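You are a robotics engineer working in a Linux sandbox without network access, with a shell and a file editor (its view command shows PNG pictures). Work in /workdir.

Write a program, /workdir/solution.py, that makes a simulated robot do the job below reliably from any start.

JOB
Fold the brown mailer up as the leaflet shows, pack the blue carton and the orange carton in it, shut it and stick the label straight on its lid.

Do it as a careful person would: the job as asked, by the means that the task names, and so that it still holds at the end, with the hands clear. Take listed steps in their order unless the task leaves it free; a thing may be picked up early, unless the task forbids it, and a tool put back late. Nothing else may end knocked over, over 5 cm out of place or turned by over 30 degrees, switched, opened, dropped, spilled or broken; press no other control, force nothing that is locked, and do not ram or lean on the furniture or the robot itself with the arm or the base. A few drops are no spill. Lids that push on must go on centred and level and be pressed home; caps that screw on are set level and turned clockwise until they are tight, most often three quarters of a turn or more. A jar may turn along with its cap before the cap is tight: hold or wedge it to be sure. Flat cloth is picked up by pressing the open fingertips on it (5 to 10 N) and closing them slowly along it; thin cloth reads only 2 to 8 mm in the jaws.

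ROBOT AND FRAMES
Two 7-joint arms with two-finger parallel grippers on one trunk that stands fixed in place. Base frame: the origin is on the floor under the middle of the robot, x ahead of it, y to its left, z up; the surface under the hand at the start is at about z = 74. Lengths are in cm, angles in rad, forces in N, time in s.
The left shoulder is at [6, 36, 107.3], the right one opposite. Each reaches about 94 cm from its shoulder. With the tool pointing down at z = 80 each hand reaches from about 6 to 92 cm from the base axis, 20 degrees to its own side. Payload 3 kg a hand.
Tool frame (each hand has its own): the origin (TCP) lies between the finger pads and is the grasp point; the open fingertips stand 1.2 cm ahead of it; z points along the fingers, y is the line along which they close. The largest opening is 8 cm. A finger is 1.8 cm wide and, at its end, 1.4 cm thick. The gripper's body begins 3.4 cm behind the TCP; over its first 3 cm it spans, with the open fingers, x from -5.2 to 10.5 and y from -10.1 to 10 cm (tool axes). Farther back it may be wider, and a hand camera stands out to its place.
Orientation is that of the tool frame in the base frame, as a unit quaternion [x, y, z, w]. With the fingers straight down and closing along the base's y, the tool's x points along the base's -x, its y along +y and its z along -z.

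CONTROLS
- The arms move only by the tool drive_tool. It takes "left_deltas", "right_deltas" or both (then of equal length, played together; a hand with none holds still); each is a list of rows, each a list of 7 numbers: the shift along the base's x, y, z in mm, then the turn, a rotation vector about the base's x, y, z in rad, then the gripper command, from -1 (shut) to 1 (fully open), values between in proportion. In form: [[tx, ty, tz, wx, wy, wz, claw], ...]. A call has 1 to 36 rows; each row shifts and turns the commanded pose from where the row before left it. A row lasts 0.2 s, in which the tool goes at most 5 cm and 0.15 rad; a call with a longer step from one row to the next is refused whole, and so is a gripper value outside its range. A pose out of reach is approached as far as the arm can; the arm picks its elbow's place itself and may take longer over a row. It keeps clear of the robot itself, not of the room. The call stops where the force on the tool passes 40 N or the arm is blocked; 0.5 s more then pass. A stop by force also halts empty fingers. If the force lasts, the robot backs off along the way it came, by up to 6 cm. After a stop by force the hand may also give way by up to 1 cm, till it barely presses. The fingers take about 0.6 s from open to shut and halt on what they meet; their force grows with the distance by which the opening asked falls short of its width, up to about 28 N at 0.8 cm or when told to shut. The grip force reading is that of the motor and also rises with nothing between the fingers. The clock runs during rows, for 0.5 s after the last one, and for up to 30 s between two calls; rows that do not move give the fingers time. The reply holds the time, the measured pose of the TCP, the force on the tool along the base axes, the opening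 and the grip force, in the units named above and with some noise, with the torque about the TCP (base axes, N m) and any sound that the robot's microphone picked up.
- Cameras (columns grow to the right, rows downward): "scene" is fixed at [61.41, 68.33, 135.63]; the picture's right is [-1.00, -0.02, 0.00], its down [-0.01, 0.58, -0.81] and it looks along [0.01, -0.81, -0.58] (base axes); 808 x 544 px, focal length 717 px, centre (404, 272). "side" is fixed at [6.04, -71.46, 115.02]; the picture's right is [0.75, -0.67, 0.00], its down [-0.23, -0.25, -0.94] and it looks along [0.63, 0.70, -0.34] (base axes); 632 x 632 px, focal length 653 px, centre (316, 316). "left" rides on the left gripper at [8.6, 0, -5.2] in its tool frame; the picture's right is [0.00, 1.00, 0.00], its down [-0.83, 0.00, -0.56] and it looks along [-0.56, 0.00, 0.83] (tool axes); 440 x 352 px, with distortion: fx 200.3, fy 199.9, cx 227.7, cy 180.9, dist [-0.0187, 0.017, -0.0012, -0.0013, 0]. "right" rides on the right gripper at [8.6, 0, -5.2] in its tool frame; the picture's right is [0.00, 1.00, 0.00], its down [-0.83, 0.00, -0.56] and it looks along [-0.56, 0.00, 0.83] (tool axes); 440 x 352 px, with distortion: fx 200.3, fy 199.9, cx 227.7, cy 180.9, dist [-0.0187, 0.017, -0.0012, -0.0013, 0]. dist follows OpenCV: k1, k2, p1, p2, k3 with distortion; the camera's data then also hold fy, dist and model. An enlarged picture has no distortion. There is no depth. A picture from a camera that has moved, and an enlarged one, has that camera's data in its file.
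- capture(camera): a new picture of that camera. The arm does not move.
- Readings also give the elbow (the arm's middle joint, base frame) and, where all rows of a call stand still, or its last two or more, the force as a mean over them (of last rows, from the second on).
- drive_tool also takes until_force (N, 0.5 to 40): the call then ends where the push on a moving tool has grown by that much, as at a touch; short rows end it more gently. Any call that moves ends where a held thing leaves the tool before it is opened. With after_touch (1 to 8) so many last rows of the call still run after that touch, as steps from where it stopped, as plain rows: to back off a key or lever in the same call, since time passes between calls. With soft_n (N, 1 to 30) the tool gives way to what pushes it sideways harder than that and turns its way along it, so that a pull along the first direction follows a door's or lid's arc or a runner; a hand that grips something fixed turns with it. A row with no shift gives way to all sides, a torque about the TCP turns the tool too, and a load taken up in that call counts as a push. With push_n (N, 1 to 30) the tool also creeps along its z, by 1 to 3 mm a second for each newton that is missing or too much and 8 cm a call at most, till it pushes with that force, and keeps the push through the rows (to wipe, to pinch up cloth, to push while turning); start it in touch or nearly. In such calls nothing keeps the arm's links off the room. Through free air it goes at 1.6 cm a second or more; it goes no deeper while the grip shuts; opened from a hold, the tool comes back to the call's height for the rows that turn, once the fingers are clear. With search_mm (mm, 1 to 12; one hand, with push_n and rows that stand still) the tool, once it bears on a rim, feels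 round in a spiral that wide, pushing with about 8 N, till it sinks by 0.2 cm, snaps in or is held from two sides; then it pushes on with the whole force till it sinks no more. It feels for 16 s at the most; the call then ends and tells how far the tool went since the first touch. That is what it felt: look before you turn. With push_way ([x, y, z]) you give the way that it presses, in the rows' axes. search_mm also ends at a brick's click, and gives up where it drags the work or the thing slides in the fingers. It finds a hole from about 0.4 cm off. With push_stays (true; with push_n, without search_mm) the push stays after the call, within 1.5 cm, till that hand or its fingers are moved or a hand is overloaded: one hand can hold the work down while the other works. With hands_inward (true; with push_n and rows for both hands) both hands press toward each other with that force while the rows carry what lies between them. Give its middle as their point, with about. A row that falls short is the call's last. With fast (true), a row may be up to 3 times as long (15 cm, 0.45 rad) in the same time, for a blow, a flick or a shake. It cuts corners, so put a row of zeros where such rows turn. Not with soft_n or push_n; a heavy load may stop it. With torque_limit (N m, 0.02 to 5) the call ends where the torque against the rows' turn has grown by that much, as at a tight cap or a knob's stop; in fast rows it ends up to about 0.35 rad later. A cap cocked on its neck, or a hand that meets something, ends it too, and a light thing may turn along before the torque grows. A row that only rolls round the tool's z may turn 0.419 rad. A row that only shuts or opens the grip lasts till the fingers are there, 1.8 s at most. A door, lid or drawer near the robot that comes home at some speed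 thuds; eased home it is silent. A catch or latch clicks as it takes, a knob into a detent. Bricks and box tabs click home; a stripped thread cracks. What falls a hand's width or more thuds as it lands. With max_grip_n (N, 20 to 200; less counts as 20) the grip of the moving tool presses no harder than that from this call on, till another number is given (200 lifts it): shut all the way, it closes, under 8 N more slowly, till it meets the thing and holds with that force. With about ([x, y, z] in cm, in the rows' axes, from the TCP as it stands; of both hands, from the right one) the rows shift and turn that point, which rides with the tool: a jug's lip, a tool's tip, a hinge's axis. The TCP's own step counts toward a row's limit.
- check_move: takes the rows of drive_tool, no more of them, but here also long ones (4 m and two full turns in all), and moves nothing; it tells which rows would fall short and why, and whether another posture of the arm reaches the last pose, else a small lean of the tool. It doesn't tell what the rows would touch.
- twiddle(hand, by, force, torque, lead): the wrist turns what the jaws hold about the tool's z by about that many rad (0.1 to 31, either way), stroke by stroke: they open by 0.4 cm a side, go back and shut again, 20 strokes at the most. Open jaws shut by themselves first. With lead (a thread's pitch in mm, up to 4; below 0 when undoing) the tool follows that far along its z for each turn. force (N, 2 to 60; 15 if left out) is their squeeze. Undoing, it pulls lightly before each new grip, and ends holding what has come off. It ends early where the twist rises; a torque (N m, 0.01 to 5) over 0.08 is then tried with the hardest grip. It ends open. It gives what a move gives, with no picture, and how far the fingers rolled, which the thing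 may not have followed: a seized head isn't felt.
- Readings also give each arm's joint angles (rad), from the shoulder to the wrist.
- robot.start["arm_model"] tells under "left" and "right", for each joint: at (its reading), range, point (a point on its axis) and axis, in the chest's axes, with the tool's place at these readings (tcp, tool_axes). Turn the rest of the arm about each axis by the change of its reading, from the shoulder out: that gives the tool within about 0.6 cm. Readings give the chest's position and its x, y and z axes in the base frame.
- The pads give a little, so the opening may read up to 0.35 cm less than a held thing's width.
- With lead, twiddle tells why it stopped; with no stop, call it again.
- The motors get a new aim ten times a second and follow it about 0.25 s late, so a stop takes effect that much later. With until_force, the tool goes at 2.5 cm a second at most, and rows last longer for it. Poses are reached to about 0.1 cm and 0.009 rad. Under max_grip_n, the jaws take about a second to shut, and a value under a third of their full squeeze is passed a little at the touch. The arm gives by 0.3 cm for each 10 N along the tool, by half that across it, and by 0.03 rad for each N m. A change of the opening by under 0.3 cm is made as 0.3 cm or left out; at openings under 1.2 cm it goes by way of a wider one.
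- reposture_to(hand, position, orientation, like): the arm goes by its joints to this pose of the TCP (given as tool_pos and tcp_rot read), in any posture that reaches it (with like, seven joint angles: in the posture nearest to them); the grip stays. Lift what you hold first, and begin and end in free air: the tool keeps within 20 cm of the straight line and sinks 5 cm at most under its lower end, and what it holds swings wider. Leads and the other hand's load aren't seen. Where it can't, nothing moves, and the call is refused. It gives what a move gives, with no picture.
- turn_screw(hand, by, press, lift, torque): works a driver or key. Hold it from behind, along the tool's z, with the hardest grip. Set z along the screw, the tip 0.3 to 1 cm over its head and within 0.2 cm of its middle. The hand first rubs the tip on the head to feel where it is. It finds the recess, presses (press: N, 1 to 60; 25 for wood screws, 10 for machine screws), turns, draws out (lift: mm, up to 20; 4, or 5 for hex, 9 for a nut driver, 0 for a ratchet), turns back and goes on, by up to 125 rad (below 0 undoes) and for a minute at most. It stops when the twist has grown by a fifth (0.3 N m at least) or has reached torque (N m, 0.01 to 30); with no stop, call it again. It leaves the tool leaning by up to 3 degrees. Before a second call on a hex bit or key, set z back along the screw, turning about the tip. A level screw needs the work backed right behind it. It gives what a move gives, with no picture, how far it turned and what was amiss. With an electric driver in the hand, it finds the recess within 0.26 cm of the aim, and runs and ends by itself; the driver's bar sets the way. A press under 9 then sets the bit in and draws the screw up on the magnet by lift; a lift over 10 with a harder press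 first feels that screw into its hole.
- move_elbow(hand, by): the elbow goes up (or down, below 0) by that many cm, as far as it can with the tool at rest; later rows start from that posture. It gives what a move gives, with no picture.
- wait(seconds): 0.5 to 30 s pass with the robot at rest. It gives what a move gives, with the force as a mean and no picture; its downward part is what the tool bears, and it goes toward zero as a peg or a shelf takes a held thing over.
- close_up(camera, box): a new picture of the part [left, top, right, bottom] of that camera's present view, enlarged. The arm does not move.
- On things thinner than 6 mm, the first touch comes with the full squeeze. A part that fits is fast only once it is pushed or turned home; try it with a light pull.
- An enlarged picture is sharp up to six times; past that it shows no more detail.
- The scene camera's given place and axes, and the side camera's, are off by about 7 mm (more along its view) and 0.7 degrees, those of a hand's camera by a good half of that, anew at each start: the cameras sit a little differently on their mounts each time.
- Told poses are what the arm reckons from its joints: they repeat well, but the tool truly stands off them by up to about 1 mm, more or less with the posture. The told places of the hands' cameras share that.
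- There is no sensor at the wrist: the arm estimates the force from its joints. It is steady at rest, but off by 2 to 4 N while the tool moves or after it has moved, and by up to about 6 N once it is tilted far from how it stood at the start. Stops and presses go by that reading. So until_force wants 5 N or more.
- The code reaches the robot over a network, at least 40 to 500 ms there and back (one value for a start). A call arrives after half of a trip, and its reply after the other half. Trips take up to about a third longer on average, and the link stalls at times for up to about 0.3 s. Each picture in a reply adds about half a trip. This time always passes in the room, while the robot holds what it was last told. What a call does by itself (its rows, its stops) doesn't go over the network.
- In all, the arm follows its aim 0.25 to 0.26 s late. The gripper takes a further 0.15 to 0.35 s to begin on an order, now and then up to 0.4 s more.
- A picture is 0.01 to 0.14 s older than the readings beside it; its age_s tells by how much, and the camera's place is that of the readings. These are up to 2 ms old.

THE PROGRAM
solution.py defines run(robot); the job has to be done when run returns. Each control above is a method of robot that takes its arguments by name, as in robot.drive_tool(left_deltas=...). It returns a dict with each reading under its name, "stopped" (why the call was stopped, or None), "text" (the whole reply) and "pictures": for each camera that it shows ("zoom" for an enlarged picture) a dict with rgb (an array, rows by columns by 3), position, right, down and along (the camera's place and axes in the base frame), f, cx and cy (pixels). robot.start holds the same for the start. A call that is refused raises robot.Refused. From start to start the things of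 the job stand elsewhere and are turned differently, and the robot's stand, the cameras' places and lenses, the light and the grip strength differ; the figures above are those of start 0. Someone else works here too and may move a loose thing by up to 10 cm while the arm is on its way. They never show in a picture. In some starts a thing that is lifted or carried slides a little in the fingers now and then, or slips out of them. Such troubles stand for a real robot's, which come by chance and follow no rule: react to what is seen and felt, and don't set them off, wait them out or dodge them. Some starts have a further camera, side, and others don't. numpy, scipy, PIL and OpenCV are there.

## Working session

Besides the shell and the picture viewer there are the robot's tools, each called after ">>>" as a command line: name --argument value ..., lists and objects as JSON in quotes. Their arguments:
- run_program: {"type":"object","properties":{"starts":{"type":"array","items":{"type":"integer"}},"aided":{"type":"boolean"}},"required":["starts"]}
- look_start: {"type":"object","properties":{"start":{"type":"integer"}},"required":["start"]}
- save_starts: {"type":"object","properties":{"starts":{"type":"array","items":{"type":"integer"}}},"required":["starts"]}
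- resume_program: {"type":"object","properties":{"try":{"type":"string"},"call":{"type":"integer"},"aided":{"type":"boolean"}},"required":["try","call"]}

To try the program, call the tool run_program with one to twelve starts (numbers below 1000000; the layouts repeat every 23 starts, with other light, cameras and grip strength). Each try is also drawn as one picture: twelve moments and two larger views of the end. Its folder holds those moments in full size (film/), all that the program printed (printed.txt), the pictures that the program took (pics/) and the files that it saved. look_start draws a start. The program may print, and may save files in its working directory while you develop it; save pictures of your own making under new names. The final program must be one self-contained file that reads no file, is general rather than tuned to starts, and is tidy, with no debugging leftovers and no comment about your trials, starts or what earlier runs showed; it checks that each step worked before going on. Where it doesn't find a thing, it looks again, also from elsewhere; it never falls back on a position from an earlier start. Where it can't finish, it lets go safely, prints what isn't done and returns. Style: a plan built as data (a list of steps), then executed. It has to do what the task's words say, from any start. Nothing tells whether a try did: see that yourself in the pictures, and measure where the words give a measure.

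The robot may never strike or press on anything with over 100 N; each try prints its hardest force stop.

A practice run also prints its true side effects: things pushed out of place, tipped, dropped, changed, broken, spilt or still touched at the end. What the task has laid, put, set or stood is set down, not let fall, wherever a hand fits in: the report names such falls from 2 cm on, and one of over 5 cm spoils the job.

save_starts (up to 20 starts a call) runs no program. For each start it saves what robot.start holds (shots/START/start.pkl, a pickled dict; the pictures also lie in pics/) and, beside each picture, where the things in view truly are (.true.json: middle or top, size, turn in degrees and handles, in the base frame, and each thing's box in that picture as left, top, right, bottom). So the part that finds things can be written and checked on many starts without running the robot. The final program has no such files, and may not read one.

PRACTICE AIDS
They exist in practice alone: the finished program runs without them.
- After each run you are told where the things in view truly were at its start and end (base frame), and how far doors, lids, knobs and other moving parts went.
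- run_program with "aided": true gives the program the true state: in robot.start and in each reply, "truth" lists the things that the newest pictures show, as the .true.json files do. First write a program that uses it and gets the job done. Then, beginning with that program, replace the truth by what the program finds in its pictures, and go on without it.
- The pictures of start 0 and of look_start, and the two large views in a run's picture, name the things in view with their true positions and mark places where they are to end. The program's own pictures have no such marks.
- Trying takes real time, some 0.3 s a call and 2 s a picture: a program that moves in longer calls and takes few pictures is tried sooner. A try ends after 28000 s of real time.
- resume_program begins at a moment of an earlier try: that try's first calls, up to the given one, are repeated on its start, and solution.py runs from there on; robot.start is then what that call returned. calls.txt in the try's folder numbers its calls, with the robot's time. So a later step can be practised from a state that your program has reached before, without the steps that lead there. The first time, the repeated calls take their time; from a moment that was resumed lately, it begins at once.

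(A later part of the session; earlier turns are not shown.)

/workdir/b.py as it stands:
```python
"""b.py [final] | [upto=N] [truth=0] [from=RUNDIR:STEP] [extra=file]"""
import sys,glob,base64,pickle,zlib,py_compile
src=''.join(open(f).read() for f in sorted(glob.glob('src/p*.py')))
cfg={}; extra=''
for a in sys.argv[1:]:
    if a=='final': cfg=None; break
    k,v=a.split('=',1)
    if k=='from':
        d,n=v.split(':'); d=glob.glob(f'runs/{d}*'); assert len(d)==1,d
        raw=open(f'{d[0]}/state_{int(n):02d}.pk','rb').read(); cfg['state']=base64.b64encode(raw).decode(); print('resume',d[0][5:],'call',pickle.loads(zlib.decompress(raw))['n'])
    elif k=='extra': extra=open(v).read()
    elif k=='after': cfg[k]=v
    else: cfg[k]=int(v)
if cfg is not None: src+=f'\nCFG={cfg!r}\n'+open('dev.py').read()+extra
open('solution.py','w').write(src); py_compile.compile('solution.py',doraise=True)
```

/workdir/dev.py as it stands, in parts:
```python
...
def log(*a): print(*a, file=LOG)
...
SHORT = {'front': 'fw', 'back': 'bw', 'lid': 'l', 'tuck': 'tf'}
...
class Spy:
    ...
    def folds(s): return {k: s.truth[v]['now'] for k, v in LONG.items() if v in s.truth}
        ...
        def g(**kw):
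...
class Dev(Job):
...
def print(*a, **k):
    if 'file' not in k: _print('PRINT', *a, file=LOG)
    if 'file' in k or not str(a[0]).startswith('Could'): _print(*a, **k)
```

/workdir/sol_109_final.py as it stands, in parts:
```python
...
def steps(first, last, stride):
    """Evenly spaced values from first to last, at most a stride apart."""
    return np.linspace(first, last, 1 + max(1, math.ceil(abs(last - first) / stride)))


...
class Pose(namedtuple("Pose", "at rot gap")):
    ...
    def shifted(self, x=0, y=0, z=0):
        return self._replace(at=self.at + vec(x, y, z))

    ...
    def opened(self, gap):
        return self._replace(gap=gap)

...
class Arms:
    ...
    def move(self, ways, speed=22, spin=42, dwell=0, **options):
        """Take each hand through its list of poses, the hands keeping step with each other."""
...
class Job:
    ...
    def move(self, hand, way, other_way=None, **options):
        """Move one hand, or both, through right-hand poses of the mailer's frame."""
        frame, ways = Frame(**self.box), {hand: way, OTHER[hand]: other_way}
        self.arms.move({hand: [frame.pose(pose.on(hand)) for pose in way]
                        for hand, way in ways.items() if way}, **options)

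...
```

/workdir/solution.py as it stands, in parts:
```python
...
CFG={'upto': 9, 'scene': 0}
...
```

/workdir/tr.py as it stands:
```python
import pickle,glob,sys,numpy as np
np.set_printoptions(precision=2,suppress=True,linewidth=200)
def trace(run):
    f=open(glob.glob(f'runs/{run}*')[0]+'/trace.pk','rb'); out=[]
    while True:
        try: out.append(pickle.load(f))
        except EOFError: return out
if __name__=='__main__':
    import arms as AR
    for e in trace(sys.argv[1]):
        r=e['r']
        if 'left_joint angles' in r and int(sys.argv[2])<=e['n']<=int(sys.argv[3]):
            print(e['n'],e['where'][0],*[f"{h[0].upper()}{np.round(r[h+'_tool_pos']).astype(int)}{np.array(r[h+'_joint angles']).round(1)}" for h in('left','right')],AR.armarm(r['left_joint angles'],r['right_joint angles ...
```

```bash
cd /workdir; cp sol_109_final.py solution.py; for s in 439 457; do sed -n '/== 7/,$p' runs/111_start$s/log.txt | cut -c1-220; done; python3 tr.py 111_start439 125 170; python3 tr.py 111_start457 135 170
```

```text
== 7 draw the mailer to the bench (call 128)
129 283s take_wall:1201<carry:1496 R[0,-2,1]w6.0 
131 286s take_wall:1203<carry:1496 R[0,-1,0]w2.0 
132 288s take_wall:1204<carry:1496 R[0,-2,0]w0.3 fw=86 bw=90
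133 289s carry:1497 R[0,-1,-2]w0.3 fw=84 M=(51.2,-7.4,0.3,-91,t2)
134 291s carry:1499 R[0,-1,0]w0.3 fw=86 bw=89 M=(58.4,-8.2,0.2,-90)
135 292s leave_wall:1210<carry:1500 R[-1,-1,0]w2.0 M=(58.3,-8.2,0.1,-90)
136 294s leave_wall:1211<carry:1500 R[0,-1,-1]w2.0 
137 297s go_home:1160<look:1266 L[0,0,2]w8.0 R[-2,-1,0]w8.0 
138 298s go_home:1168<look:1266 R[-1,-2,2]w8.0 
LOOK 298s err [0.09 0.14 0.12] bw=89
== 8 fold the right ears in (call 140)
141 305s fold_ears:1504 R[-1,-2,1]w8.0 
142 308s fold_ears:1505 L[1,1,2]w8.0 
143 310s fold_ears:1506 L[0,1,2]w8.0 
145 312s land:1194<hold_down:1190 L[0,0,2]w8.0 
146 313s land:1195<hold_down:1190 L[0,2,3]w8.0 M=(58.3,-8.2,0.2,-90) STOP stopped in row 4 (left hand): the force on the tool changed by as much as was asked; the commanded pose now lies on the row's line, as far along a
147 315s land:1196<hold_down:1190 L[-4,3,16]w8.0 
148 317s nudge_lid:1569<sweep_back_ear:1515 L[-4,2,16]w8.0 R[-1,-1,0]w0.0 
149 321s nudge_lid:1570<sweep_back_ear:1515 L[-4,3,16]w8.0 R[-2,-1,0]w0.0 bw=74 l=-1 Rw=8
150 324s nudge_lid:1571<sweep_back_ear:1515 L[-4,4,16]w8.0 R[1,-1,2]w0.0 
151 325s sweep_back_ear:1519<fold_ears:1509 L[-5,3,17]w8.0 R[-1,-1,0]w8.0 
152 327s sweep_back_ear:1520<fold_ears:1509 L[-4,2,16]w8.0 R[-1,0,0]w8.0 bw=77
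153 335s sweep_back_ear:1521<fold_ears:1509 L[-4,3,16]w8.0 R[-1,-1,-1]w8.0 bw=80 l=0 Rbe=153
154 337s sweep_back_ear:1521<fold_ears:1509 L[-4,3,16]w8.0 R[-1,-1,-1]w8.0 
155 340s sweep_back_ear:1522<fold_ears:1509 L[-2,2,16]w8.0 R[0,0,-1]w8.0 Rbe=90
156 342s sweep_front_ear:1528<fold_ears:1510 L[-2,2,16]w8.0 R[-1,-1,-1]w0.0 
157 350s sweep_front_ear:1529<fold_ears:1510 L[0,0,17]w8.0 R[-1,0,0]w0.0 fw=80 Lbe=-22 Rfe=158 Rt=1 M=(59.4,-8.0,0.2,-87)
158 352s sweep_front_ear:1529<fold_ears:1510 L[0,0,17]w8.0 R[-1,0,0]w0.0 
159 354s sweep_front_ear:1530<fold_ears:1510 L[0,0,17]w8.0 R[0,-1,1]w0.0 Rfe=92
160 356s fold_ears:1511 L[0,1,1]w8.0 M=(59.4,-8.0,0.1,-87)
161 360s go_home:1160<look:1266 L[0,1,2]w8.0 R[-1,-1,0]w8.0 Ri=1
162 362s go_home:1168<look:1266 L[0,1,1]w8.0 
163 365s go_home:1168<look:1266 R[1,-1,0]w8.0 
LOOK 365s err [0.01 0.03 0.06] Rfe=92(-7) Rbe=90(-9)
END 364.9
PRINT END
== 7 draw the mailer to the bench (call 131)
132 342s take_wall:1201<carry:1496 R[-1,-2,-1]w6.0 l=1
134 345s take_wall:1203<carry:1496 R[-2,-1,-2]w2.0 
135 347s take_wall:1204<carry:1496 R[-1,-2,-2]w0.2 bw=90 M=(50.4,-7.5,0.2,-91)
136 348s carry:1497 R[-1,-1,-2]w0.3 fw=84 M=(50.5,-7.6,0.3,-91,t2)
137 350s carry:1499 R[-1,-1,-2]w0.3 fw=86 bw=89 M=(58.5,-8.2,0.2,-90)
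138 352s leave_wall:1210<carry:1500 R[-2,-1,-2]w2.0 M=(58.5,-8.2,0.1,-90)
139 354s leave_wall:1211<carry:1500 R[-2,-1,-1]w2.0 
140 357s go_home:1160<look:1266 L[-1,-2,1]w8.0 R[-1,-1,1]w8.0 
141 359s go_home:1168<look:1266 R[-1,-2,0]w8.0 
LOOK 359s err [ 0.01 -0.07  0.18] bw=89
== 8 fold the right ears in (call 143)
144 367s fold_ears:1504 R[-2,-1,-1]w8.0 
145 370s fold_ears:1505 L[-2,-1,1]w8.0 
146 372s fold_ears:1506 L[-2,-2,2]w8.0 
148 374s land:1194<hold_down:1190 L[-2,-2,1]w8.0 
149 376s land:1195<hold_down:1190 L[-1,-1,2]w8.0 M=(58.5,-8.2,0.2,-90) STOP stopped in row 5 (left hand): the force on the tool changed by as much as was asked; the commanded pose now lies on the row's line, as far along
150 378s land:1196<hold_down:1190 L[-5,0,15]w8.0 
151 381s nudge_lid:1569<sweep_back_ear:1515 L[-5,0,16]w8.0 R[-2,-2,0]w0.0 
152 387s nudge_lid:1570<sweep_back_ear:1515 L[-5,0,16]w8.0 R[-2,-2,-1]w0.0 bw=74 l=-1 Rw=8
153 389s nudge_lid:1571<sweep_back_ear:1515 L[-5,1,16]w8.0 R[-2,-1,0]w0.0 
154 391s sweep_back_ear:1519<fold_ears:1509 L[-5,0,16]w8.0 R[-1,-1,-2]w8.0 
155 393s sweep_back_ear:1520<fold_ears:1509 L[-4,-1,15]w8.0 R[-2,-1,0]w8.0 
156 401s sweep_back_ear:1521<fold_ears:1509 L[-4,0,16]w8.0 R[-2,-2,-1]w8.0 bw=78 l=0 Rbe=152
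157 403s sweep_back_ear:1521<fold_ears:1509 L[-4,0,16]w8.0 R[-2,-1,-1]w8.0 
158 406s sweep_back_ear:1522<fold_ears:1509 L[-4,0,14]w8.0 R[-2,-2,-1]w8.0 Rbe=89
159 408s sweep_front_ear:1528<fold_ears:1510 L[-4,-1,16]w8.0 R[-1,-1,-2]w0.0 
160 416s sweep_front_ear:1529<fold_ears:1510 L[0,-2,17]w8.0 R[-1,-1,0]w0.0 fw=84 Rfe=152 Rt=1 M=(59.1,-8.2,0.2,-88)
161 418s sweep_front_ear:1529<fold_ears:1510 L[1,-2,16]w8.0 R[-1,-1,0]w0.0 
162 422s sweep_front_ear:1530<fold_ears:1510 L[1,-2,16]w8.0 R[-2,-1,-1]w0.0 Rfe=89 Ri=1
163 423s fold_ears:1511 L[-2,0,0]w8.0 
164 428s go_home:1160<look:1266 L[0,-1,1]w8.0 R[-1,-1,-1]w8.0 
165 430s go_home:1168<look:1266 L[-1,-1,0]w8.0 
166 432s go_home:1168<look:1266 R[-2,-2,-1]w8.0 
LOOK 432s err [-0.01  0.02 -0.19] Rfe=89 Rbe=89
END 432.5
PRINT END
125 go_home:1160 L[63 16 94][ 0.5  0.3 -0.2  2.1  0.6  0.8 -1.7] R[ 63 -32  94][-0.5  0.3  0.5  2.1  0.3  0.8 -1.8] (34.5, 'bulge', 'bulge')
126 go_home:1168 L[63 16 94][ 0.5  0.3 -0.2  2.1  0.6  0.8 -1.7] R[ 63 -32  94][-0.3  0.3  0.3  2.1  0.4  0.8 -1.8] (34.1, 'bulge', 'bulge')
129 take_wall:1201 L[63 16 94][ 0.5  0.3 -0.2  2.1  0.6  0.8 -1.7] R[ 43 -10  85][ 0.1  0.2  0.5  2.6 -0.4  0.4 -0.7] (20.0, 'bulge', 'flange')
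131 take_wall:1203 L[63 16 94][ 0.5  0.3 -0.2  2.1  0.6  0.8 -1.7] R[ 45 -10  78][ 0.2  0.4  0.3  2.5 -0.6  0.3 -0.5] (22.1, 'bulge', 'flange')
132 take_wall:1204 L[63 16 94][ 0.5  0.3 -0.2  2.1  0.6  0.8 -1.7] R[ 45 -10  78][ 0.2  0.4  0.3  2.5 -0.7  0.3 -0.5] (22.2, 'bulge', 'flange')
133 carry:1497 L[63 16 94][ 0.5  0.3 -0.2  2.1  0.6  0.8 -1.7] R[ 45 -10  78][ 0.2  0.4  0.3  2.5 -0.6  0.3 -0.5] (22.1, 'bulge', 'flange')
134 carry:1499 L[63 16 94][ 0.5  0.3 -0.2  2.1  0.6  0.8 -1.7] R[ 53 -11  78][ 0.1  0.5  0.3  2.3 -0.6  0.4 -0.6] (21.1, 'bulge', 'flange')
135 leave_wall:1210 L[63 16 94][ 0.5  0.3 -0.2  2.1  0.6  0.8 -1.7] R[ 53 -11  78][ 0.1  0.5  0.3  2.3 -0.6  0.4 -0.6] (21.1, 'bulge', 'flange')
136 leave_wall:1211 L[63 16 94][ 0.5  0.3 -0.2  2.1  0.6  0.8 -1.7] R[ 51 -11  85][-0.   0.3  0.5  2.4 -0.4  0.4 -0.7] (18.4, 'bulge', 'flange')
137 go_home:1160 L[63 16 94][ 0.5  0.3 -0.3  2.1  0.6  0.8 -1.7] R[ 63 -32  94][-0.5  0.3  0.5  2.1  0.3  0.8 -1.8] (34.2, 'bulge', 'bulge')
138 go_home:1168 L[63 16 94][ 0.5  0.3 -0.3  2.1  0.6  0.8 -1.7] R[ 63 -32  94][-0.3  0.3  0.3  2.1  0.4  0.8 -1.8] (33.8, 'bulge', 'bulge')
141 fold_ears:1504 L[63 16 94][ 0.5  0.3 -0.3  2.1  0.6  0.8 -1.7] R[ 63 -32  94][ 0.8  0.4 -0.8  2.1  0.8  1.  -2.1] (32.0, 'bulge', 'bulge')
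142 fold_ears:1505 L[63 16 94][-0.7  0.5  1.   2.1 -0.1  0.7 -1.3] R[ 63 -32  94][ 0.8  0.4 -0.8  2.1  0.8  1.  -2.1] (36.3, 'bulge', 'bulge')
143 fold_ears:1506 L[58  9 81][-0.4  0.7  0.8  2.2 -0.2  0.3 -1.1] R[ 63 -32  94][ 0.8  0.4 -0.8  2.1  0.8  1.  -2.1] (36.3, 'bulge', 'bulge')
145 land:1194 L[58  9 76][-0.3  0.8  0.7  2.1 -0.3  0.2 -1.1] R[ 63 -32  94][ 0.8  0.4 -0.8  2.1  0.8  1.  -2.1] (38.0, 'bulge', 'bulge')
146 land:1195 L[58  9 76][-0.3  0.8  0.7  2.1 -0.3  0.2 -1.1] R[ 63 -32  94][ 0.8  0.4 -0.8  2.1  0.8  1.  -2.1] (38.3, 'bulge', 'bulge')
147 land:1196 L[58  9 76][-0.3  0.8  0.7  2.1 -0.3  0.2 -1.1] R[ 63 -32  94][ 0.8  0.4 -0.8  2.1  0.8  1.  -2.1] (38.3, 'bulge', 'bulge')
148 nudge_lid:1569 L[58  9 76][-0.3  0.8  0.7  2.1 -0.3  0.2 -1.1] R[ 56 -18  86][ 0.9  0.4 -0.6  2.3  1.1  0.7 -2.1] (23.8, 'bulge', 'bulge')
149 nudge_lid:1570 L[58  9 76][-0.3  0.8  0.7  2.1 -0.3  0.2 -1.1] R[ 65 -18  88][ 0.8  0.6 -0.6  1.9  1.   0.9 -2.1] (26.4, 'bulge', 'bulge')
150 nudge_lid:1571 L[58  9 76][-0.3  0.8  0.7  2.1 -0.3  0.2 -1.1] R[ 60 -28  89][ 0.7  0.4 -0.7  2.2  1.   0.9 -2.2] (34.4, 'bulge', 'bulge')
151 sweep_back_ear:1519 L[58  9 76][-0.3  0.8  0.7  2.1 -0.3  0.2 -1.1] R[ 63 -22  85][ 0.7  0.5 -0.6  2.1  1.3  0.8 -2.2] (30.3, 'bulge', 'bulge')
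152 sweep_back_ear:1520 L[58  9 76][-0.3  0.8  0.7  2.1 -0.3  0.2 -1.1] R[ 63 -18  78][ 0.7  0.7 -0.5  2.   1.4  0.8 -2.2] (24.8, 'bulge', 'bulge')
153 sweep_back_ear:1521 L[58  9 76][-0.3  0.8  0.7  2.1 -0.3  0.2 -1.1] R[ 60 -10  78][ 1.   0.7 -0.5  2.1  1.3  0.2 -0.8] (5.9, 'bulge', 'bulge')
154 sweep_back_ear:1521 L[58  9 76][-0.3  0.8  0.7  2.1 -0.3  0.2 -1.1] R[ 60 -10  78][ 1.   0.7 -0.5  2.1  1.3  0.2 -0.8] (5.9, 'bulge', 'bulge')
155 sweep_back_ear:1522 L[58  9 76][-0.3  0.8  0.7  2.1 -0.3  0.2 -1.1] R[ 57 -15  85][ 1.   0.4 -0.5  2.3  1.2  0.2 -1.1] (14.0, 'bulge', 'bulge')
156 sweep_front_ear:1528 L[58  9 76][-0.3  0.8  0.7  2.1 -0.3  0.2 -1.1] R[ 50 -19  77][ 1.   0.5 -0.5  2.4  1.4  0.5 -0.8] (17.5, 'bulge', 'bulge')
157 sweep_front_ear:1529 L[59  9 76][-0.3  0.8  0.7  2.1 -0.3  0.2 -1.1] R[ 56 -15  78][ 1.   0.6 -0.6  2.2  1.3  0.6 -0.6] (14.4, 'bulge', 'bulge')
158 sweep_front_ear:1529 L[59  9 76][-0.3  0.8  0.7  2.1 -0.3  0.2 -1.1] R[ 56 -15  78][ 1.   0.6 -0.6  2.2  1.3  0.6 -0.6] (14.4, 'bulge', 'bulge')
159 sweep_front_ear:1530 L[59  9 76][-0.3  0.8  0.7  2.1 -0.3  0.2 -1.1] R[ 55 -20  86][ 1.   0.4 -0.7  2.3  1.   0.6 -0.5] (21.0, 'bulge', 'bulge')
160 fold_ears:1511 L[58  9 78][-0.3  0.8  0.7  2.1 -0.3  0.3 -1.1] R[ 56 -20  86][ 1.   0.4 -0.7  2.3  1.   0.6 -0.5] (20.6, 'bulge', 'bulge')
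161 go_home:1160 L[63 16 94][-0.7  0.5  1.   2.1 -0.1  0.7 -1.2] R[ 63 -32  94][ 0.7  0.3 -0.7  2.1  0.7  0.9 -2.1] (36.9, 'bulge', 'bulge')
162 go_home:1168 L[63 16 94][-0.   0.3  0.3  2.1  0.4  0.7 -1.6] R[ 63 -32  94][ 0.7  0.3 -0.7  2.1  0.7  0.9 -2.1] (33.6, 'bulge', 'bulge')
163 go_home:1168 L[63 16 94][-0.   0.3  0.3  2.1  0.4  0.7 -1.6] R[ 63 -32  94][-0.3  0.3  0.3  2.1  0.4  0.8 -1.9] (35.0, 'bulge', 'bulge')
135 take_wall:1204 L[63 16 94][ 0.6  0.3 -0.4  2.   0.7  0.8 -1.8] R[ 45 -10  78][ 0.2  0.4  0.3  2.5 -0.7  0.3 -0.4] (22.6, 'bulge', 'flange')
136 carry:1497 L[63 16 94][ 0.6  0.3 -0.4  2.   0.7  0.8 -1.8] R[ 45 -10  78][ 0.2  0.4  0.3  2.5 -0.7  0.3 -0.4] (22.5, 'bulge', 'flange')
137 carry:1499 L[63 16 94][ 0.6  0.3 -0.4  2.   0.7  0.8 -1.8] R[ 53 -11  78][ 0.1  0.5  0.4  2.3 -0.6  0.4 -0.6] (21.2, 'bulge', 'flange')
138 leave_wall:1210 L[63 16 94][ 0.6  0.3 -0.4  2.   0.7  0.8 -1.8] R[ 53 -11  78][ 0.1  0.5  0.4  2.3 -0.6  0.4 -0.6] (21.3, 'bulge', 'flange')
139 leave_wall:1211 L[63 16 94][ 0.6  0.3 -0.4  2.   0.7  0.8 -1.8] R[ 51 -11  85][-0.   0.3  0.5  2.4 -0.4  0.4 -0.7] (18.7, 'bulge', 'flange')
140 go_home:1160 L[63 16 94][ 0.6  0.3 -0.4  2.   0.7  0.8 -1.7] R[ 63 -32  94][-0.6  0.3  0.6  2.1  0.3  0.8 -1.8] (34.0, 'bulge', 'bulge')
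141 go_home:1168 L[63 16 94][ 0.6  0.3 -0.4  2.   0.7  0.8 -1.8] R[ 63 -32  94][-0.3  0.3  0.3  2.1  0.4  0.8 -1.9] (33.6, 'bulge', 'bulge')
144 fold_ears:1504 L[63 16 94][ 0.6  0.3 -0.4  2.   0.7  0.8 -1.7] R[ 63 -32  94][ 0.8  0.4 -0.8  2.1  0.8  1.  -2.1] (32.0, 'bulge', 'bulge')
145 fold_ears:1505 L[63 16 94][-0.7  0.5  1.   2.1 -0.1  0.7 -1.2] R[ 63 -32  94][ 0.8  0.4 -0.8  2.1  0.8  1.  -2.1] (36.4, 'bulge', 'bulge')
146 fold_ears:1506 L[58  9 81][-0.4  0.7  0.8  2.2 -0.2  0.3 -1.1] R[ 63 -32  94][ 0.8  0.4 -0.8  2.1  0.8  1.  -2.1] (36.2, 'bulge', 'bulge')
148 land:1194 L[58  9 76][-0.3  0.8  0.7  2.1 -0.3  0.2 -1.1] R[ 63 -32  94][ 0.8  0.4 -0.8  2.1  0.8  1.  -2.1] (38.2, 'bulge', 'bulge')
149 land:1195 L[58  9 76][-0.3  0.8  0.7  2.1 -0.3  0.2 -1.1] R[ 63 -32  94][ 0.8  0.4 -0.8  2.1  0.8  1.  -2.1] (38.4, 'bulge', 'bulge')
150 land:1196 L[58  9 76][-0.3  0.8  0.7  2.1 -0.3  0.2 -1.1] R[ 63 -32  94][ 0.8  0.4 -0.8  2.1  0.8  1.  -2.1] (38.4, 'bulge', 'bulge')
151 nudge_lid:1569 L[58  9 76][-0.3  0.8  0.7  2.1 -0.3  0.2 -1.1] R[ 57 -18  86][ 0.9  0.4 -0.6  2.3  1.1  0.7 -2.1] (23.8, 'bulge', 'bulge')
152 nudge_lid:1570 L[58  9 76][-0.3  0.8  0.7  2.1 -0.3  0.2 -1.1] R[ 66 -18  88][ 0.8  0.6 -0.6  1.9  1.   0.9 -2.1] (26.6, 'bulge', 'bulge')
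153 nudge_lid:1571 L[58  9 76][-0.3  0.8  0.7  2.1 -0.3  0.2 -1.1] R[ 60 -28  89][ 0.7  0.4 -0.7  2.2  1.   0.9 -2.2] (34.5, 'bulge', 'bulge')
154 sweep_back_ear:1519 L[58  9 76][-0.3  0.8  0.7  2.1 -0.3  0.2 -1.1] R[ 63 -23  85][ 0.7  0.5 -0.6  2.1  1.3  0.8 -2.2] (30.4, 'bulge', 'bulge')
155 sweep_back_ear:1520 L[58  9 76][-0.3  0.8  0.7  2.1 -0.3  0.2 -1.1] R[ 63 -19  78][ 0.7  0.7 -0.5  2.   1.4  0.8 -2.2] (24.9, 'bulge', 'bulge')
156 sweep_back_ear:1521 L[58  9 76][-0.3  0.8  0.7  2.1 -0.3  0.2 -1.1] R[ 60 -10  78][ 1.   0.7 -0.5  2.1  1.3  0.2 -0.8] (5.9, 'bulge', 'bulge')
157 sweep_back_ear:1521 L[58  9 76][-0.3  0.8  0.7  2.1 -0.3  0.2 -1.1] R[ 60 -10  78][ 1.   0.7 -0.5  2.1  1.3  0.2 -0.8] (5.9, 'bulge', 'bulge')
158 sweep_back_ear:1522 L[58  9 76][-0.3  0.8  0.7  2.1 -0.3  0.2 -1.1] R[ 57 -16  85][ 1.   0.4 -0.5  2.3  1.2  0.2 -1.1] (14.0, 'bulge', 'bulge')
159 sweep_front_ear:1528 L[58  9 76][-0.3  0.8  0.7  2.1 -0.3  0.2 -1.1] R[ 50 -19  77][ 1.   0.5 -0.6  2.4  1.4  0.5 -0.8] (17.6, 'bulge', 'bulge')
160 sweep_front_ear:1529 L[59  8 76][-0.3  0.8  0.7  2.1 -0.3  0.2 -1.1] R[ 56 -15  78][ 1.   0.6 -0.6  2.2  1.3  0.6 -0.6] (14.4, 'bulge', 'bulge')
161 sweep_front_ear:1529 L[59  8 76][-0.3  0.8  0.7  2.1 -0.3  0.2 -1.1] R[ 56 -15  78][ 1.   0.6 -0.6  2.2  1.3  0.6 -0.6] (14.4, 'bulge', 'bulge')
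162 sweep_front_ear:1530 L[59  8 76][-0.3  0.8  0.7  2.1 -0.3  0.2 -1.1] R[ 56 -20  86][ 1.   0.4 -0.7  2.3  1.   0.6 -0.5] (21.1, 'bulge', 'bulge')
163 fold_ears:1511 L[58  9 78][-0.3  0.8  0.7  2.1 -0.3  0.3 -1.1] R[ 56 -20  86][ 1.   0.4 -0.7  2.3  1.   0.6 -0.5] (20.7, 'bulge', 'bulge')
164 go_home:1160 L[63 16 94][-0.7  0.5  1.   2.1 -0.1  0.7 -1.2] R[ 63 -32  94][ 0.6  0.3 -0.7  2.1  0.7  0.9 -2.1] (36.9, 'bulge', 'bulge')
165 go_home:1168 L[63 16 94][ 0.   0.3  0.3  2.1  0.4  0.7 -1.6] R[ 63 -32  94][ 0.6  0.3 -0.7  2.1  0.7  0.9 -2.1] (33.5, 'bulge', 'bulge')
166 go_home:1168 L[63 16 94][ 0.   0.3  0.3  2.1  0.4  0.7 -1.6] R[ 63 -32  94][-0.3  0.3  0.3  2.1  0.4  0.8 -1.9] (35.0, 'bulge', 'bulge')
```

```bash
cd /workdir; cat src/p2.py | sed -n 1,70p; python3 - <<'E'
import glob,re
for f in sorted(glob.glob('runs/*/log.txt')):
    n=int(f.split('/')[1][:3]) if f.split('/')[1][:3].isdigit() else 0
    if n<84: continue
    M=None; out=[]
    for l in open(f):
        m=re.search(r'M=\(([-\d.]+),([-\d.]+),([-\d.]+),([-\d.]+)',l)
        if m:
            new=[float(x) for x in m.groups()]
            if M and ('sweep_' in l): out.append(('F' if 'sweep_front' in l else 'B',round(new[0]-M[0],1),round(new[1]-M[1],1),new[3]-M[3],re.findall(r'[LR]fe=\d+',l)))
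            M=new
    if out: print(f.split('/')[1],[o for o in out if abs(o[1])>.2 or o[4]])
E
```

```text
# ---------------------------------------------------------------- shapes of the things

CARD = 0.3
CARTON = (4.6, 6.8, 2.2)
LABEL = (5.0, 7.5)
FEEDER_HEIGHT = 7.5
FEEDER_EDGE = -1.35  # where the feeder begins under the label

Panel = namedtuple("Panel", "parent hinge axis corners")


def prism(outline, low, high):
    return np.array([(x, y, z) for z in (low, high) for x, y in outline], float)


def rectangle(left, right, front, back):
    return [(left, front), (right, front), (right, back), (left, back)]


def cut_blank():
    """The mailer's convex panels as they lie flat, each hinged to an earlier one."""
    panels = {}

    def add(name, parent, hinge, axis, outline):
        panels[name] = Panel(parent, vec(*hinge, CARD / 2), vec(*axis, 0), prism(outline, 0, CARD))

    add("floor", None, (0, 0), (1, 0), rectangle(-8.87, 8.87, -5.42, 5.42))
    add("front", "floor", (0, -5.42), (-1, 0), rectangle(-8.55, 8.55, -10.7, -5.42))
    add("back", "floor", (0, 5.42), (1, 0), rectangle(-8.55, 8.55, 5.42, 10.7))
    add("lid", "back", (0, 10.7), (1, 0), rectangle(-7.75, 7.75, 10.7, 21.15))
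    tuck = [(7.25, 21.15), (7.25, 23.6), (7.07, 24.5), (6.58, 25.23), (5.85, 25.72), (4.95, 25.9)]
    add("tuck", "lid", (0, 21.15), (1, 0), [(s * x, y) for s in (1, -1) for x, y in tuck])
    ear = [(8.55, 5.7), (13.15, 5.7), (13.55, 6.1), (13.55, 8.9), (11, 10.4), (8.55, 10.5)]
    wing = [(7.75, 20.65), (12.1, 19.05), (12.1, 15.5), (11.1, 13.6), (9.35, 11.6), (7.75, 10.8)]
    inner = [(14.83, -5.2), (20.1, -4.85), (20.1, 4.85), (14.83, 5.2)]
    for side, s in SIGN.items():
        for name, parent, hinge, outline in (
                ("front ear", "front", 8.55, [(x, -y) for x, y in ear]),
                ("back ear", "back", 8.55, ear),
                ("outer", "floor", 8.87, rectangle(8.87, 14.07, -5.55, 5.55)),
                ("top", f"{side} outer", 14.07, rectangle(14.07, 14.83, -5.2, 5.2)),
                ("inner", f"{side} top", 14.83, inner),
                ("wing", "lid", 7.75, wing)):
            add(f"{side} {name}", parent, (s * hinge, 0), (0, -s), [(s * x, y) for x, y in outline])
    return panels


PANELS = cut_blank()


def mailer_solids(state):
    """The corners of every panel in the base frame; the state holds the folds by name."""
    frame = Frame(state["x"], state["y"], state["z"], state["yaw"])
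    placed = {None: (frame.turn.as_matrix(), frame.origin)}
    solids = []
    for name, panel in PANELS.items():
        turn, origin = placed[panel.parent]
        fold = cv2.Rodrigues(panel.axis * math.radians(state.get(name, 0)))[0]
        turn, origin = turn @ fold, origin + turn @ (panel.hinge - fold @ panel.hinge)
        placed[name] = turn, origin
        solids.append(panel.corners @ turn.T + origin)
    return solids


def block(width, length, height):
    """The solids function of a plain block that stands on its frame's origin."""
    corners = prism(rectangle(-width / 2, width / 2, -length / 2, length / 2), 0, height)
    return lambda state: [Frame(**state).point(corners)]


087_start280 [('F', 0.3, 0.0, 1.0, ['Rfe=149']), ('F', 0.1, 0.0, -1.0, ['Lfe=149'])]
087_start281 [('F', 0.2, -0.1, 1.0, ['Rfe=148']), ('F', 0.2, 0.0, -1.0, ['Lfe=148']), ('F', 0.0, 0.0, 0.0, ['Lfe=86'])]
087_start284 [('F', 1.0, 0.6, 3.0, ['Rfe=156']), ('F', 0.2, 0.0, -1.0, ['Lfe=149'])]
087_start297 [('F', 0.2, 0.0, 0.0, ['Rfe=148']), ('F', 0.1, -0.1, 0.0, ['Lfe=150'])]
088_start288 [('F', 0.2, 0.0, 0.0, ['Rfe=148']), ('F', 0.1, 0.0, 0.0, ['Lfe=147'])]
088_start289 [('F', 0.2, 0.0, 0.0, ['Rfe=146']), ('F', 0.1, 0.0, 0.0, ['Lfe=150'])]
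088_start290 [('F', 0.2, -0.1, 1.0, ['Rfe=145']), ('F', 0.1, 0.0, -1.0, ['Lfe=148'])]
088_start291 [('F', 0.8, 0.0, 2.0, ['Rfe=154']), ('F', 0.1, 0.0, 0.0, ['Lfe=148'])]
088_start292 [('F', 0.2, 0.0, 0.0, ['Rfe=146']), ('F', 0.0, 0.0, 0.0, ['Rfe=85']), ('F', 0.2, 0.0, 0.0, ['Lfe=150'])]
088_start293 [('F', 0.1, 0.0, 0.0, ['Rfe=145']), ('F', 0.2, 0.0, 0.0, ['Lfe=149'])]
088_start294 [('F', 0.5, 0.0, 1.0, ['Rfe=151']), ('F', 0.1, 0.0, 0.0, ['Lfe=150'])]
088_start295 [('F', 0.2, 0.0, 1.0, ['Rfe=146']), ('F', 0.2, 0.0, -1.0, ['Lfe=148'])]
088_start296 [('F', 0.1, 0.0, 0.0, ['Rfe=143']), ('F', 0.0, 0.0, 0.0, ['Lfe=145']), ('F', 0.0, 0.0, 0.0, ['Lfe=84'])]
088_start298 [('F', 0.2, 0.0, 1.0, ['Rfe=145']), ('F', 0.0, 0.0, 0.0, ['Rfe=85']), ('F', 0.1, 0.0, 0.0, ['Lfe=148'])]
088_start299 [('F', 0.2, 0.0, 1.0, ['Rfe=146']), ('F', 0.0, 0.0, -1.0, ['Lfe=148'])]
088_start304 [('F', 0.4, 0.0, 1.0, ['Rfe=154']), ('F', 0.2, 0.0, 0.0, ['Lfe=148', 'Rfe=89'])]
101_start428 [('F', 0.2, 0.0, 1.0, ['Rfe=147']), ('F', 0.0, 0.0, 0.0, ['Rfe=85'])]
101_start429 [('F', 0.3, 0.0, 1.0, ['Rfe=148'])]
111_start439 [('F', 1.1, 0.2, 3.0, ['Rfe=158'])]
111_start457 [('F', 0.6, 0.0, 2.0, ['Rfe=152'])]
```

```bash
cd /workdir; python3 - <<'E'
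import glob,re
rows=[]
for f in sorted(glob.glob('runs/*/log.txt')):
    n=int(f.split('/')[1][:3]) if f.split('/')[1][:3].isdigit() else 0
    if n<60: continue
    M=None; st={}; 
    for l in open(f):
        if l.startswith('LOOK'): continue
        old=dict(st)
        for k,v in re.findall(r' (\w+)=(-?\d+)\b',l): st[k]=int(v)
        m=re.search(r'M=\(([-\d.]+),([-\d.]+),([-\d.]+),([-\d.]+)',l); new=[float(x) for x in m.groups()] if m else M
        for s in 'RL':
            if st.get(s+'fe',0)>100 and old.get(s+'fe',0)<30 and M: rows.append((s,old.get('fw'),round(new[0]-M[0],1),st.get('fw'),st[s+'fe'],old.get(s+'fe',0),old.get(s+'o',0),old.get(s+'be'),old.get('bw'),f.split('/')[1]))
        M=new
for r in sorted(rows,key=lambda r:(r[0],r[1] or 0,r[2])): 
    if r[0]=='R' or r[2]>.25: print(*r)
E
```

```text
L 79 0.3 83 152 -12 0 88 79 085_start287
L 81 0.3 85 151 -13 0 89 78 085_start282
R 72 0.0 81 154 -13 0 -35 78 078_start198
R 72 0.1 73 144 -1 0 85 75 077_start195
R 72 0.3 81 155 -10 0 84 75 073_start7
R 73 0.1 79 153 -12 0 -39 79 078_start205
R 73 0.2 80 157 -13 0 -36 78 078_start217
R 74 0.0 80 153 -13 0 -35 78 078_start199
R 74 0.1 80 158 -13 0 -35 76 078_start197
R 74 0.3 83 150 -11 0 88 78 078_start206
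R 75 0.4 79 162 -13 0 -37 79 078_start214
R 76 0.1 76 148 -1 0 88 78 074_start133
R 76 0.1 81 156 -13 0 -34 77 078_start200
R 79 0.3 82 152 -9 0 86 76 076_start166
R 80 0.1 84 150 -14 0 87 76 074_start130
R 80 0.4 82 154 -13 0 88 80 088_start304
R 81 0.1 85 149 -16 0 89 77 074_start115
R 81 0.1 84 148 -14 0 86 78 074_start132
R 82 0.1 82 152 -13 0 -27 73 078_start218
R 82 0.1 86 146 -15 0 -25 74 082_start225
R 82 0.2 87 141 -16 0 88 78 082_start226
R 84 0.2 83 151 -13 1 -9 60 082_start228
R 85 0.1 87 146 -12 0 86 79 085_start278
R 85 0.1 86 144 -12 0 88 79 085_start280
R 85 0.1 86 145 -13 0 87 79 088_start293
R 85 0.3 85 148 -12 0 86 81 101_start429
R 85 0.7 81 153 -12 0 88 78 085_start284
R 85 1.0 81 158 -12 0 89 75 076_start173
R 85 1.0 80 156 -13 0 88 79 087_start284
R 86 0.0 88 143 -14 0 85 78 082_start224
R 86 0.1 87 146 -15 0 83 80 075_start147
R 86 0.1 87 147 -13 0 88 78 085_start282
R 86 0.1 87 143 -13 0 87 78 085_start285
R 86 0.2 86 145 -13 0 84 75 076_start162
R 86 0.2 88 144 -14 0 86 74 076_start181
R 86 0.2 85 146 -12 0 84 76 077_start186
R 86 0.2 87 144 -14 0 83 81 081_start199
R 86 0.2 87 146 -13 0 85 80 082_start219
R 86 0.2 87 146 -14 0 83 79 082_start220
R 86 0.2 87 145 -13 0 86 78 082_start221
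R 86 0.2 86 146 -13 0 86 72 082_start222
R 86 0.2 87 147 -14 0 84 80 082_start229
R 86 0.2 86 147 -12 0 84 79 082_start230
R 86 0.2 86 145 -13 0 85 79 083_start248
R 86 0.2 86 145 -14 0 87 78 084_start276
R 86 0.2 85 146 -13 0 87 79 085_start277
R 86 0.2 88 144 -15 0 88 76 085_start279
R 86 0.2 87 145 -14 0 88 79 088_start290
R 86 0.2 86 146 -13 0 87 79 088_start292
R 86 0.2 86 146 -14 0 88 79 088_start299
R 86 0.2 85 147 -12 0 87 80 101_start428
R 86 0.3 86 149 -13 0 85 78 075_start151
R 86 0.3 85 149 -14 0 85 79 083_start253
R 86 0.3 85 147 -13 0 87 77 084_start271
R 86 0.3 86 147 -13 0 88 77 084_start274
R 86 0.3 86 149 -13 0 88 79 085_start283
R 86 0.3 86 149 -13 0 87 81 087_start280
R 86 0.4 84 150 -14 0 88 78 075_start138
R 86 0.4 83 150 -14 0 87 77 075_start144
R 86 0.4 84 151 -13 0 85 76 076_start169
R 86 0.4 86 147 -13 0 86 79 082_start227
R 86 0.5 83 151 -12 0 88 76 074_start121
R 86 0.5 84 150 -14 0 86 78 081_start203
R 86 0.5 84 152 -14 0 88 78 085_start297
R 86 0.5 84 151 -14 0 87 79 088_start294
R 86 0.6 83 154 -13 0 88 78 085_start287
R 86 0.6 84 152 -13 0 89 78 111_start457
R 86 0.8 83 154 -13 0 89 79 088_start291
R 86 1.0 80 155 -12 0 86 74 076_start164
R 86 1.0 81 159 -13 0 86 76 077_start191
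R 86 1.1 81 158 -13 0 86 74 077_start190
R 86 1.1 80 158 -13 0 89 79 084_start272
R 86 1.1 80 158 -13 0 90 80 111_start439
R 86 1.2 79 160 -15 0 87 75 076_start178
R 87 0.2 86 148 -16 0 88 80 087_start281
R 87 0.2 88 148 -18 0 88 79 088_start288
R 87 0.2 88 146 -18 0 88 79 088_start289
R 87 0.2 86 146 -15 0 88 80 088_start295
R 87 0.2 87 145 -15 0 87 78 088_start298
R 87 0.3 87 147 -15 0 86 75 077_start188
R 88 0.0 88 146 -25 0 87 78 075_start143
R 88 0.0 88 146 -22 0 89 79 085_start281
R 88 0.1 88 147 -26 0 86 75 076_start179
R 88 0.1 89 145 -24 0 86 78 082_start223
R 88 0.2 87 148 -19 0 87 79 087_start297
R 89 0.1 91 143 -23 0 89 78 088_start296
R 89 0.2 88 147 -24 0 86 78 083_start249
R 90 0.1 89 146 -26 0 88 78 085_start286
```

```bash
cd /workdir; cat > x_ear.py <<'E'

def fine(job, tag):
    r = job.robot; t = r.truth; f = r.folds(); m = t['brown mailer']; g = job.arms.reading
    log('   ', tag, *[f'{SHORT[k]}={f[k]:.1f}' for k in ('front', 'right front ear', 'right outer', 'right top', 'right back ear', 'back') if k in f], m['centre'], m['yaw'], 'L', g['left_ft_force'], 'R', g['right_ft_force'])
def run(robot):
    spy = Spy(robot); job = Dev(spy)
    st = pickle.loads(zlib.decompress(base64.b64decode(CFG['state']))); spy.truth = {**st['truth'], **spy.truth}; job.__dict__.update(st['job'])
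    job.arms.aim['right'] = job.arms.aim['right'].opened(8)
    log('front', job.box['front']); fine(job, 'begin'); hand = 'right'
    exec(CFG['after'], globals(), dict(job=job, hand=hand))
    fine(job, 'end')
def pieces(job, hand):
    ear = partial(on_ear, -1, wall=np.clip(job.box["front"], 78, 88)); start = ear(-28)
    job.move(hand, [start.shifted(0, -1, 8), start.shifted(y=-1), start])
    for a in steps(-28, 145, 12)[1:]:
        job.move(hand, [ear(a)], speed=7); fine(job, round(a))
    job.move(hand, [ear(145)], dwell=5); fine(job, 'dwell')
    job.move(hand, [*map(ear, steps(145, 70, 18)), ear(70).shifted(z=8)], speed=12)
E
python3 b.py from=111_start439:8 extra=x_ear.py 'after=pieces(job,hand)'; sed -n 150,160p runs/111_start439/calls.txt
```

```text
resume 111_start439 call 140
150 323.8 s drive_tool
151 325.4 s drive_tool
152 327.2 s drive_tool
153 335.2 s drive_tool
154 337.0 s drive_tool
155 339.6 s drive_tool
156 341.9 s drive_tool
157 349.9 s drive_tool
158 351.7 s drive_tool
159 354.5 s drive_tool
160 355.9 s drive_tool
```

>>> resume_program --try "111_start439" --call 155 --aided true

```text
start 439: the program ran to its end; ended at 366 s after 18 calls; force stops 0; side effects: pk mailer left inner is still touched; picture: runs/112_start439/film.png
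truly, at the start (base frame, cm): brown mailer middle [58.9, -1.4, 74.1], turned -84.0 degrees; blue carton middle [77.7, -18.1, 75.1], turned 65.0 degrees; brown mailer inside top [59.3, -1.3, 74.3], turned -84.0 degrees; orange carton middle [58.6, -36.1, 75.1], turned 85.0 degrees; label middle [63.8, 31.1, 81.5], turned -115.0 degrees; label feeder middle [67.9, 29.2, 77.7], turned -115.0 degrees; brown mailer left inner wall middle [57.0, 16.0, 74.1], turned to 0.0 degrees (shut 90.0, open 0.0); brown mailer left wall top middle [57.3, 13.1, 74.1], turned to 0.0 degrees (shut 90.0, open 0.0); brown mailer left outer wall middle [57.6, 10.1, 74.1], turned to -0.0 degrees (shut 90.0, open 0.0); brown mailer left back ear middle [65.5, 10.3, 74.1], turned to 0.0 degrees (shut 90.0, open 0.0); brown mailer left front ear middle [49.8, 8.6, 74.1], turned to -0.0 degrees (shut 90.0, open 0.0); brown mailer right front ear middle [52.2, -13.0, 74.1], turned to -0.0 degrees (shut 90.0, open 0.0); brown mailer right inner wall middle [60.7, -18.7, 74.1], turned to 0.0 degrees (shut 90.0, open 0.0); brown mailer right wall top middle [60.4, -15.8, 74.1], turned to 0.0 degrees (shut 90.0, open 0.0); brown mailer right outer wall middle [60.1, -12.8, 74.1], turned to -0.0 degrees (shut 90.0, open 0.0); brown mailer left lid wing middle [73.8, 10.0, 74.1], turned to 0.0 degrees (shut 90.0, open 0.0)
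truly, at the end (base frame, cm): brown mailer middle [58.9, -8.1, 74.2], turned -88.0 degrees; blue carton middle [76.7, -32.9, 75.1], turned 91.0 degrees; brown mailer inside top [59.3, -8.1, 74.3], turned -88.0 degrees; orange carton middle [58.7, -42.0, 75.1], turned 90.0 degrees; label middle [63.8, 31.1, 81.5], turned -115.0 degrees; brown mailer left inner wall middle [58.4, 9.3, 74.1], turned to 0.4 degrees (shut 90.0, open 0.0); brown mailer left wall top middle [58.5, 6.4, 74.1], turned to -0.4 degrees (shut 90.0, open 0.0); brown mailer left outer wall middle [58.6, 3.4, 74.2], turned to -0.0 degrees (shut 90.0, open 0.0); brown mailer left front ear middle [52.2, 2.5, 76.5], turned to -12.7 degrees (shut 90.0, open 0.0); brown mailer right front ear middle [55.7, -16.7, 77.1], turned to 90.0 degrees (shut 90.0, open 0.0); brown mailer left back ear middle [65.4, 2.8, 76.5], turned to -22.8 degrees (shut 90.0, open 0.0); brown mailer right lid wing middle [66.4, -17.5, 84.7], turned to 7.6 degrees (shut 90.0, open 0.0); brown mailer right back ear middle [62.8, -16.5, 77.1], turned to 89.6 degrees (shut 90.0, open 0.0); brown mailer right outer wall middle [59.3, -19.6, 74.2], turned to -0.0 degrees (shut 90.0, open 0.0); brown mailer right wall top middle [59.4, -22.6, 74.2], turned to 1.1 degrees (shut 90.0, open 0.0); brown mailer right inner wall middle [59.5, -25.5, 74.3], turned to 1.2 degrees (shut 90.0, open 0.0)
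truly, parts that move: brown mailer left inner wall turns from 90 (shut) to 0 (open) degrees: 0 at the start, 0 to 1.4 on the way, 0.4 at the end; brown mailer left wall top turns from 90 (shut) to 0 (open) degrees: 0 at the start, -0.5 to 1.7 on the way, -0.4 at the end; brown mailer left outer wall turns from 90 (shut) to 0 (open) degrees: -0 at the start, -0.2 to 3.8 on the way, -0 at the end; brown mailer left back ear turns from 90 (shut) to 0 (open) degrees: 0 at the start, -48.8 to 0.2 on the way, -22.8 at the end; brown mailer left front ear turns from 90 (shut) to 0 (open) degrees: -0 at the start, -27.9 to 0.7 on the way, -12.7 at the end; brown mailer right front ear turns from 90 (shut) to 0 (open) degrees: -0 at the start, -27.9 to 153.3 on the way, 90 at the end; brown mailer right inner wall turns from 90 (shut) to 0 (open) degrees: 0 at the start, 0 to 1.3 on the way, 1.2 at the end; brown mailer right wall top turns from 90 (shut) to 0 (open) degrees: 0 at the start, 0 to 1.3 on the way, 1.1 at the end
```

```bash
cd /workdir; grep -v "sweep\|pieces\|<module>" runs/112_start439/log.txt | grep "^    \|front" | cut -c1-200
```

```text
front 86.04192739103303
    begin fw=85.6 Rfe=-12.7 Ro=0.0 Rt=0.1 Rbe=89.7 bw=88.9 [58.3, -8.2, 74.2] -90.0 L [-1.7, 1.8, 15.8] R [0.2, -0.3, -0.9]
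    -16 fw=85.6 Rfe=-12.7 Ro=-0.0 Rt=0.4 Rbe=89.7 bw=88.9 [58.3, -8.2, 74.2] -90.0 L [-1.9, 1.8, 16.0] R [-0.8, -0.4, 0.9]
    -5 fw=85.6 Rfe=-3.1 Ro=-0.0 Rt=0.4 Rbe=89.7 bw=88.9 [58.3, -8.2, 74.2] -90.0 L [-1.8, 1.9, 15.8] R [-0.9, -0.6, 0.9]
    7 fw=88.7 Rfe=4.9 Ro=-0.0 Rt=0.4 Rbe=89.7 bw=88.9 [58.3, -8.2, 74.2] -90.0 L [-1.9, 2.0, 15.8] R [-1.7, 0.3, -0.4]
    18 fw=91.9 Rfe=16.0 Ro=0.0 Rt=0.4 Rbe=89.7 bw=88.9 [58.3, -8.2, 74.2] -90.0 L [-1.8, 1.7, 15.9] R [-2.4, -0.2, -0.3]
    30 fw=96.8 Rfe=19.4 Ro=-0.0 Rt=0.4 Rbe=89.7 bw=88.9 [58.4, -8.2, 74.2] -90.0 L [-1.8, 1.7, 16.1] R [-2.5, -0.3, 0.1]
    41 fw=97.8 Rfe=29.6 Ro=-2.0 Rt=0.4 Rbe=89.7 bw=88.9 [58.6, -8.2, 74.3] -89.0 L [-1.5, 1.0, 15.5] R [-4.3, -1.4, 0.3]
    53 fw=97.9 Rfe=40.2 Ro=-4.1 Rt=1.2 Rbe=89.7 bw=88.9 [58.7, -8.2, 74.4] -89.0 L [-0.9, 0.7, 14.9] R [-2.6, -2.7, 0.3]
    64 fw=95.7 Rfe=52.9 Ro=-4.2 Rt=1.3 Rbe=89.7 bw=88.9 [58.9, -8.1, 74.4] -88.0 L [-0.2, 0.3, 14.8] R [-2.9, -0.6, 1.1]
    76 fw=93.2 Rfe=70.0 Ro=-2.0 Rt=1.1 Rbe=89.7 bw=88.9 [58.9, -8.1, 74.4] -88.0 L [0.0, -0.3, 16.7] R [-2.9, -1.9, -0.2]
    87 fw=92.4 Rfe=85.5 Ro=-1.9 Rt=1.1 Rbe=89.7 bw=88.9 [58.9, -8.1, 74.4] -88.0 L [0.0, -0.2, 16.7] R [-2.1, -3.0, -1.4]
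    99 fw=92.4 Rfe=104.1 Ro=-1.8 Rt=1.1 Rbe=89.7 bw=88.9 [59.0, -8.1, 74.5] -88.0 L [0.0, 0.2, 16.6] R [-1.6, -2.5, -0.5]
    110 fw=91.6 Rfe=119.7 Ro=-1.8 Rt=1.1 Rbe=89.7 bw=88.9 [59.0, -8.1, 74.4] -88.0 L [0.3, -0.6, 16.5] R [-0.3, -2.5, -0.6]
    122 fw=87.4 Rfe=131.9 Ro=-1.2 Rt=1.1 Rbe=89.7 bw=88.9 [59.0, -8.1, 74.2] -88.0 L [-0.1, 0.0, 16.8] R [-0.9, -2.9, -0.1]
    133 fw=84.7 Rfe=143.0 Ro=-0.3 Rt=1.1 Rbe=89.7 bw=88.9 [59.0, -8.1, 74.2] -88.0 L [0.1, -0.2, 16.7] R [-1.1, -1.7, -0.7]
    145 fw=83.0 Rfe=153.3 Ro=-0.0 Rt=1.1 Rbe=89.7 bw=79.4 [59.0, -8.1, 74.2] -88.0 L [-0.1, -0.4, 16.8] R [0.5, -1.2, 0.5]
    dwell fw=82.8 Rfe=153.3 Ro=0.0 Rt=1.1 Rbe=89.7 bw=79.4 [58.9, -8.1, 74.2] -88.0 L [0.1, 0.0, 16.9] R [0.4, -1.2, 0.6]
    end fw=82.8 Rfe=90.0 Ro=-0.0 Rt=1.1 Rbe=89.6 bw=79.4 [58.9, -8.1, 74.2] -88.0 L [0.7, -0.2, 15.6] R [-0.6, -0.2, 0.3]
```

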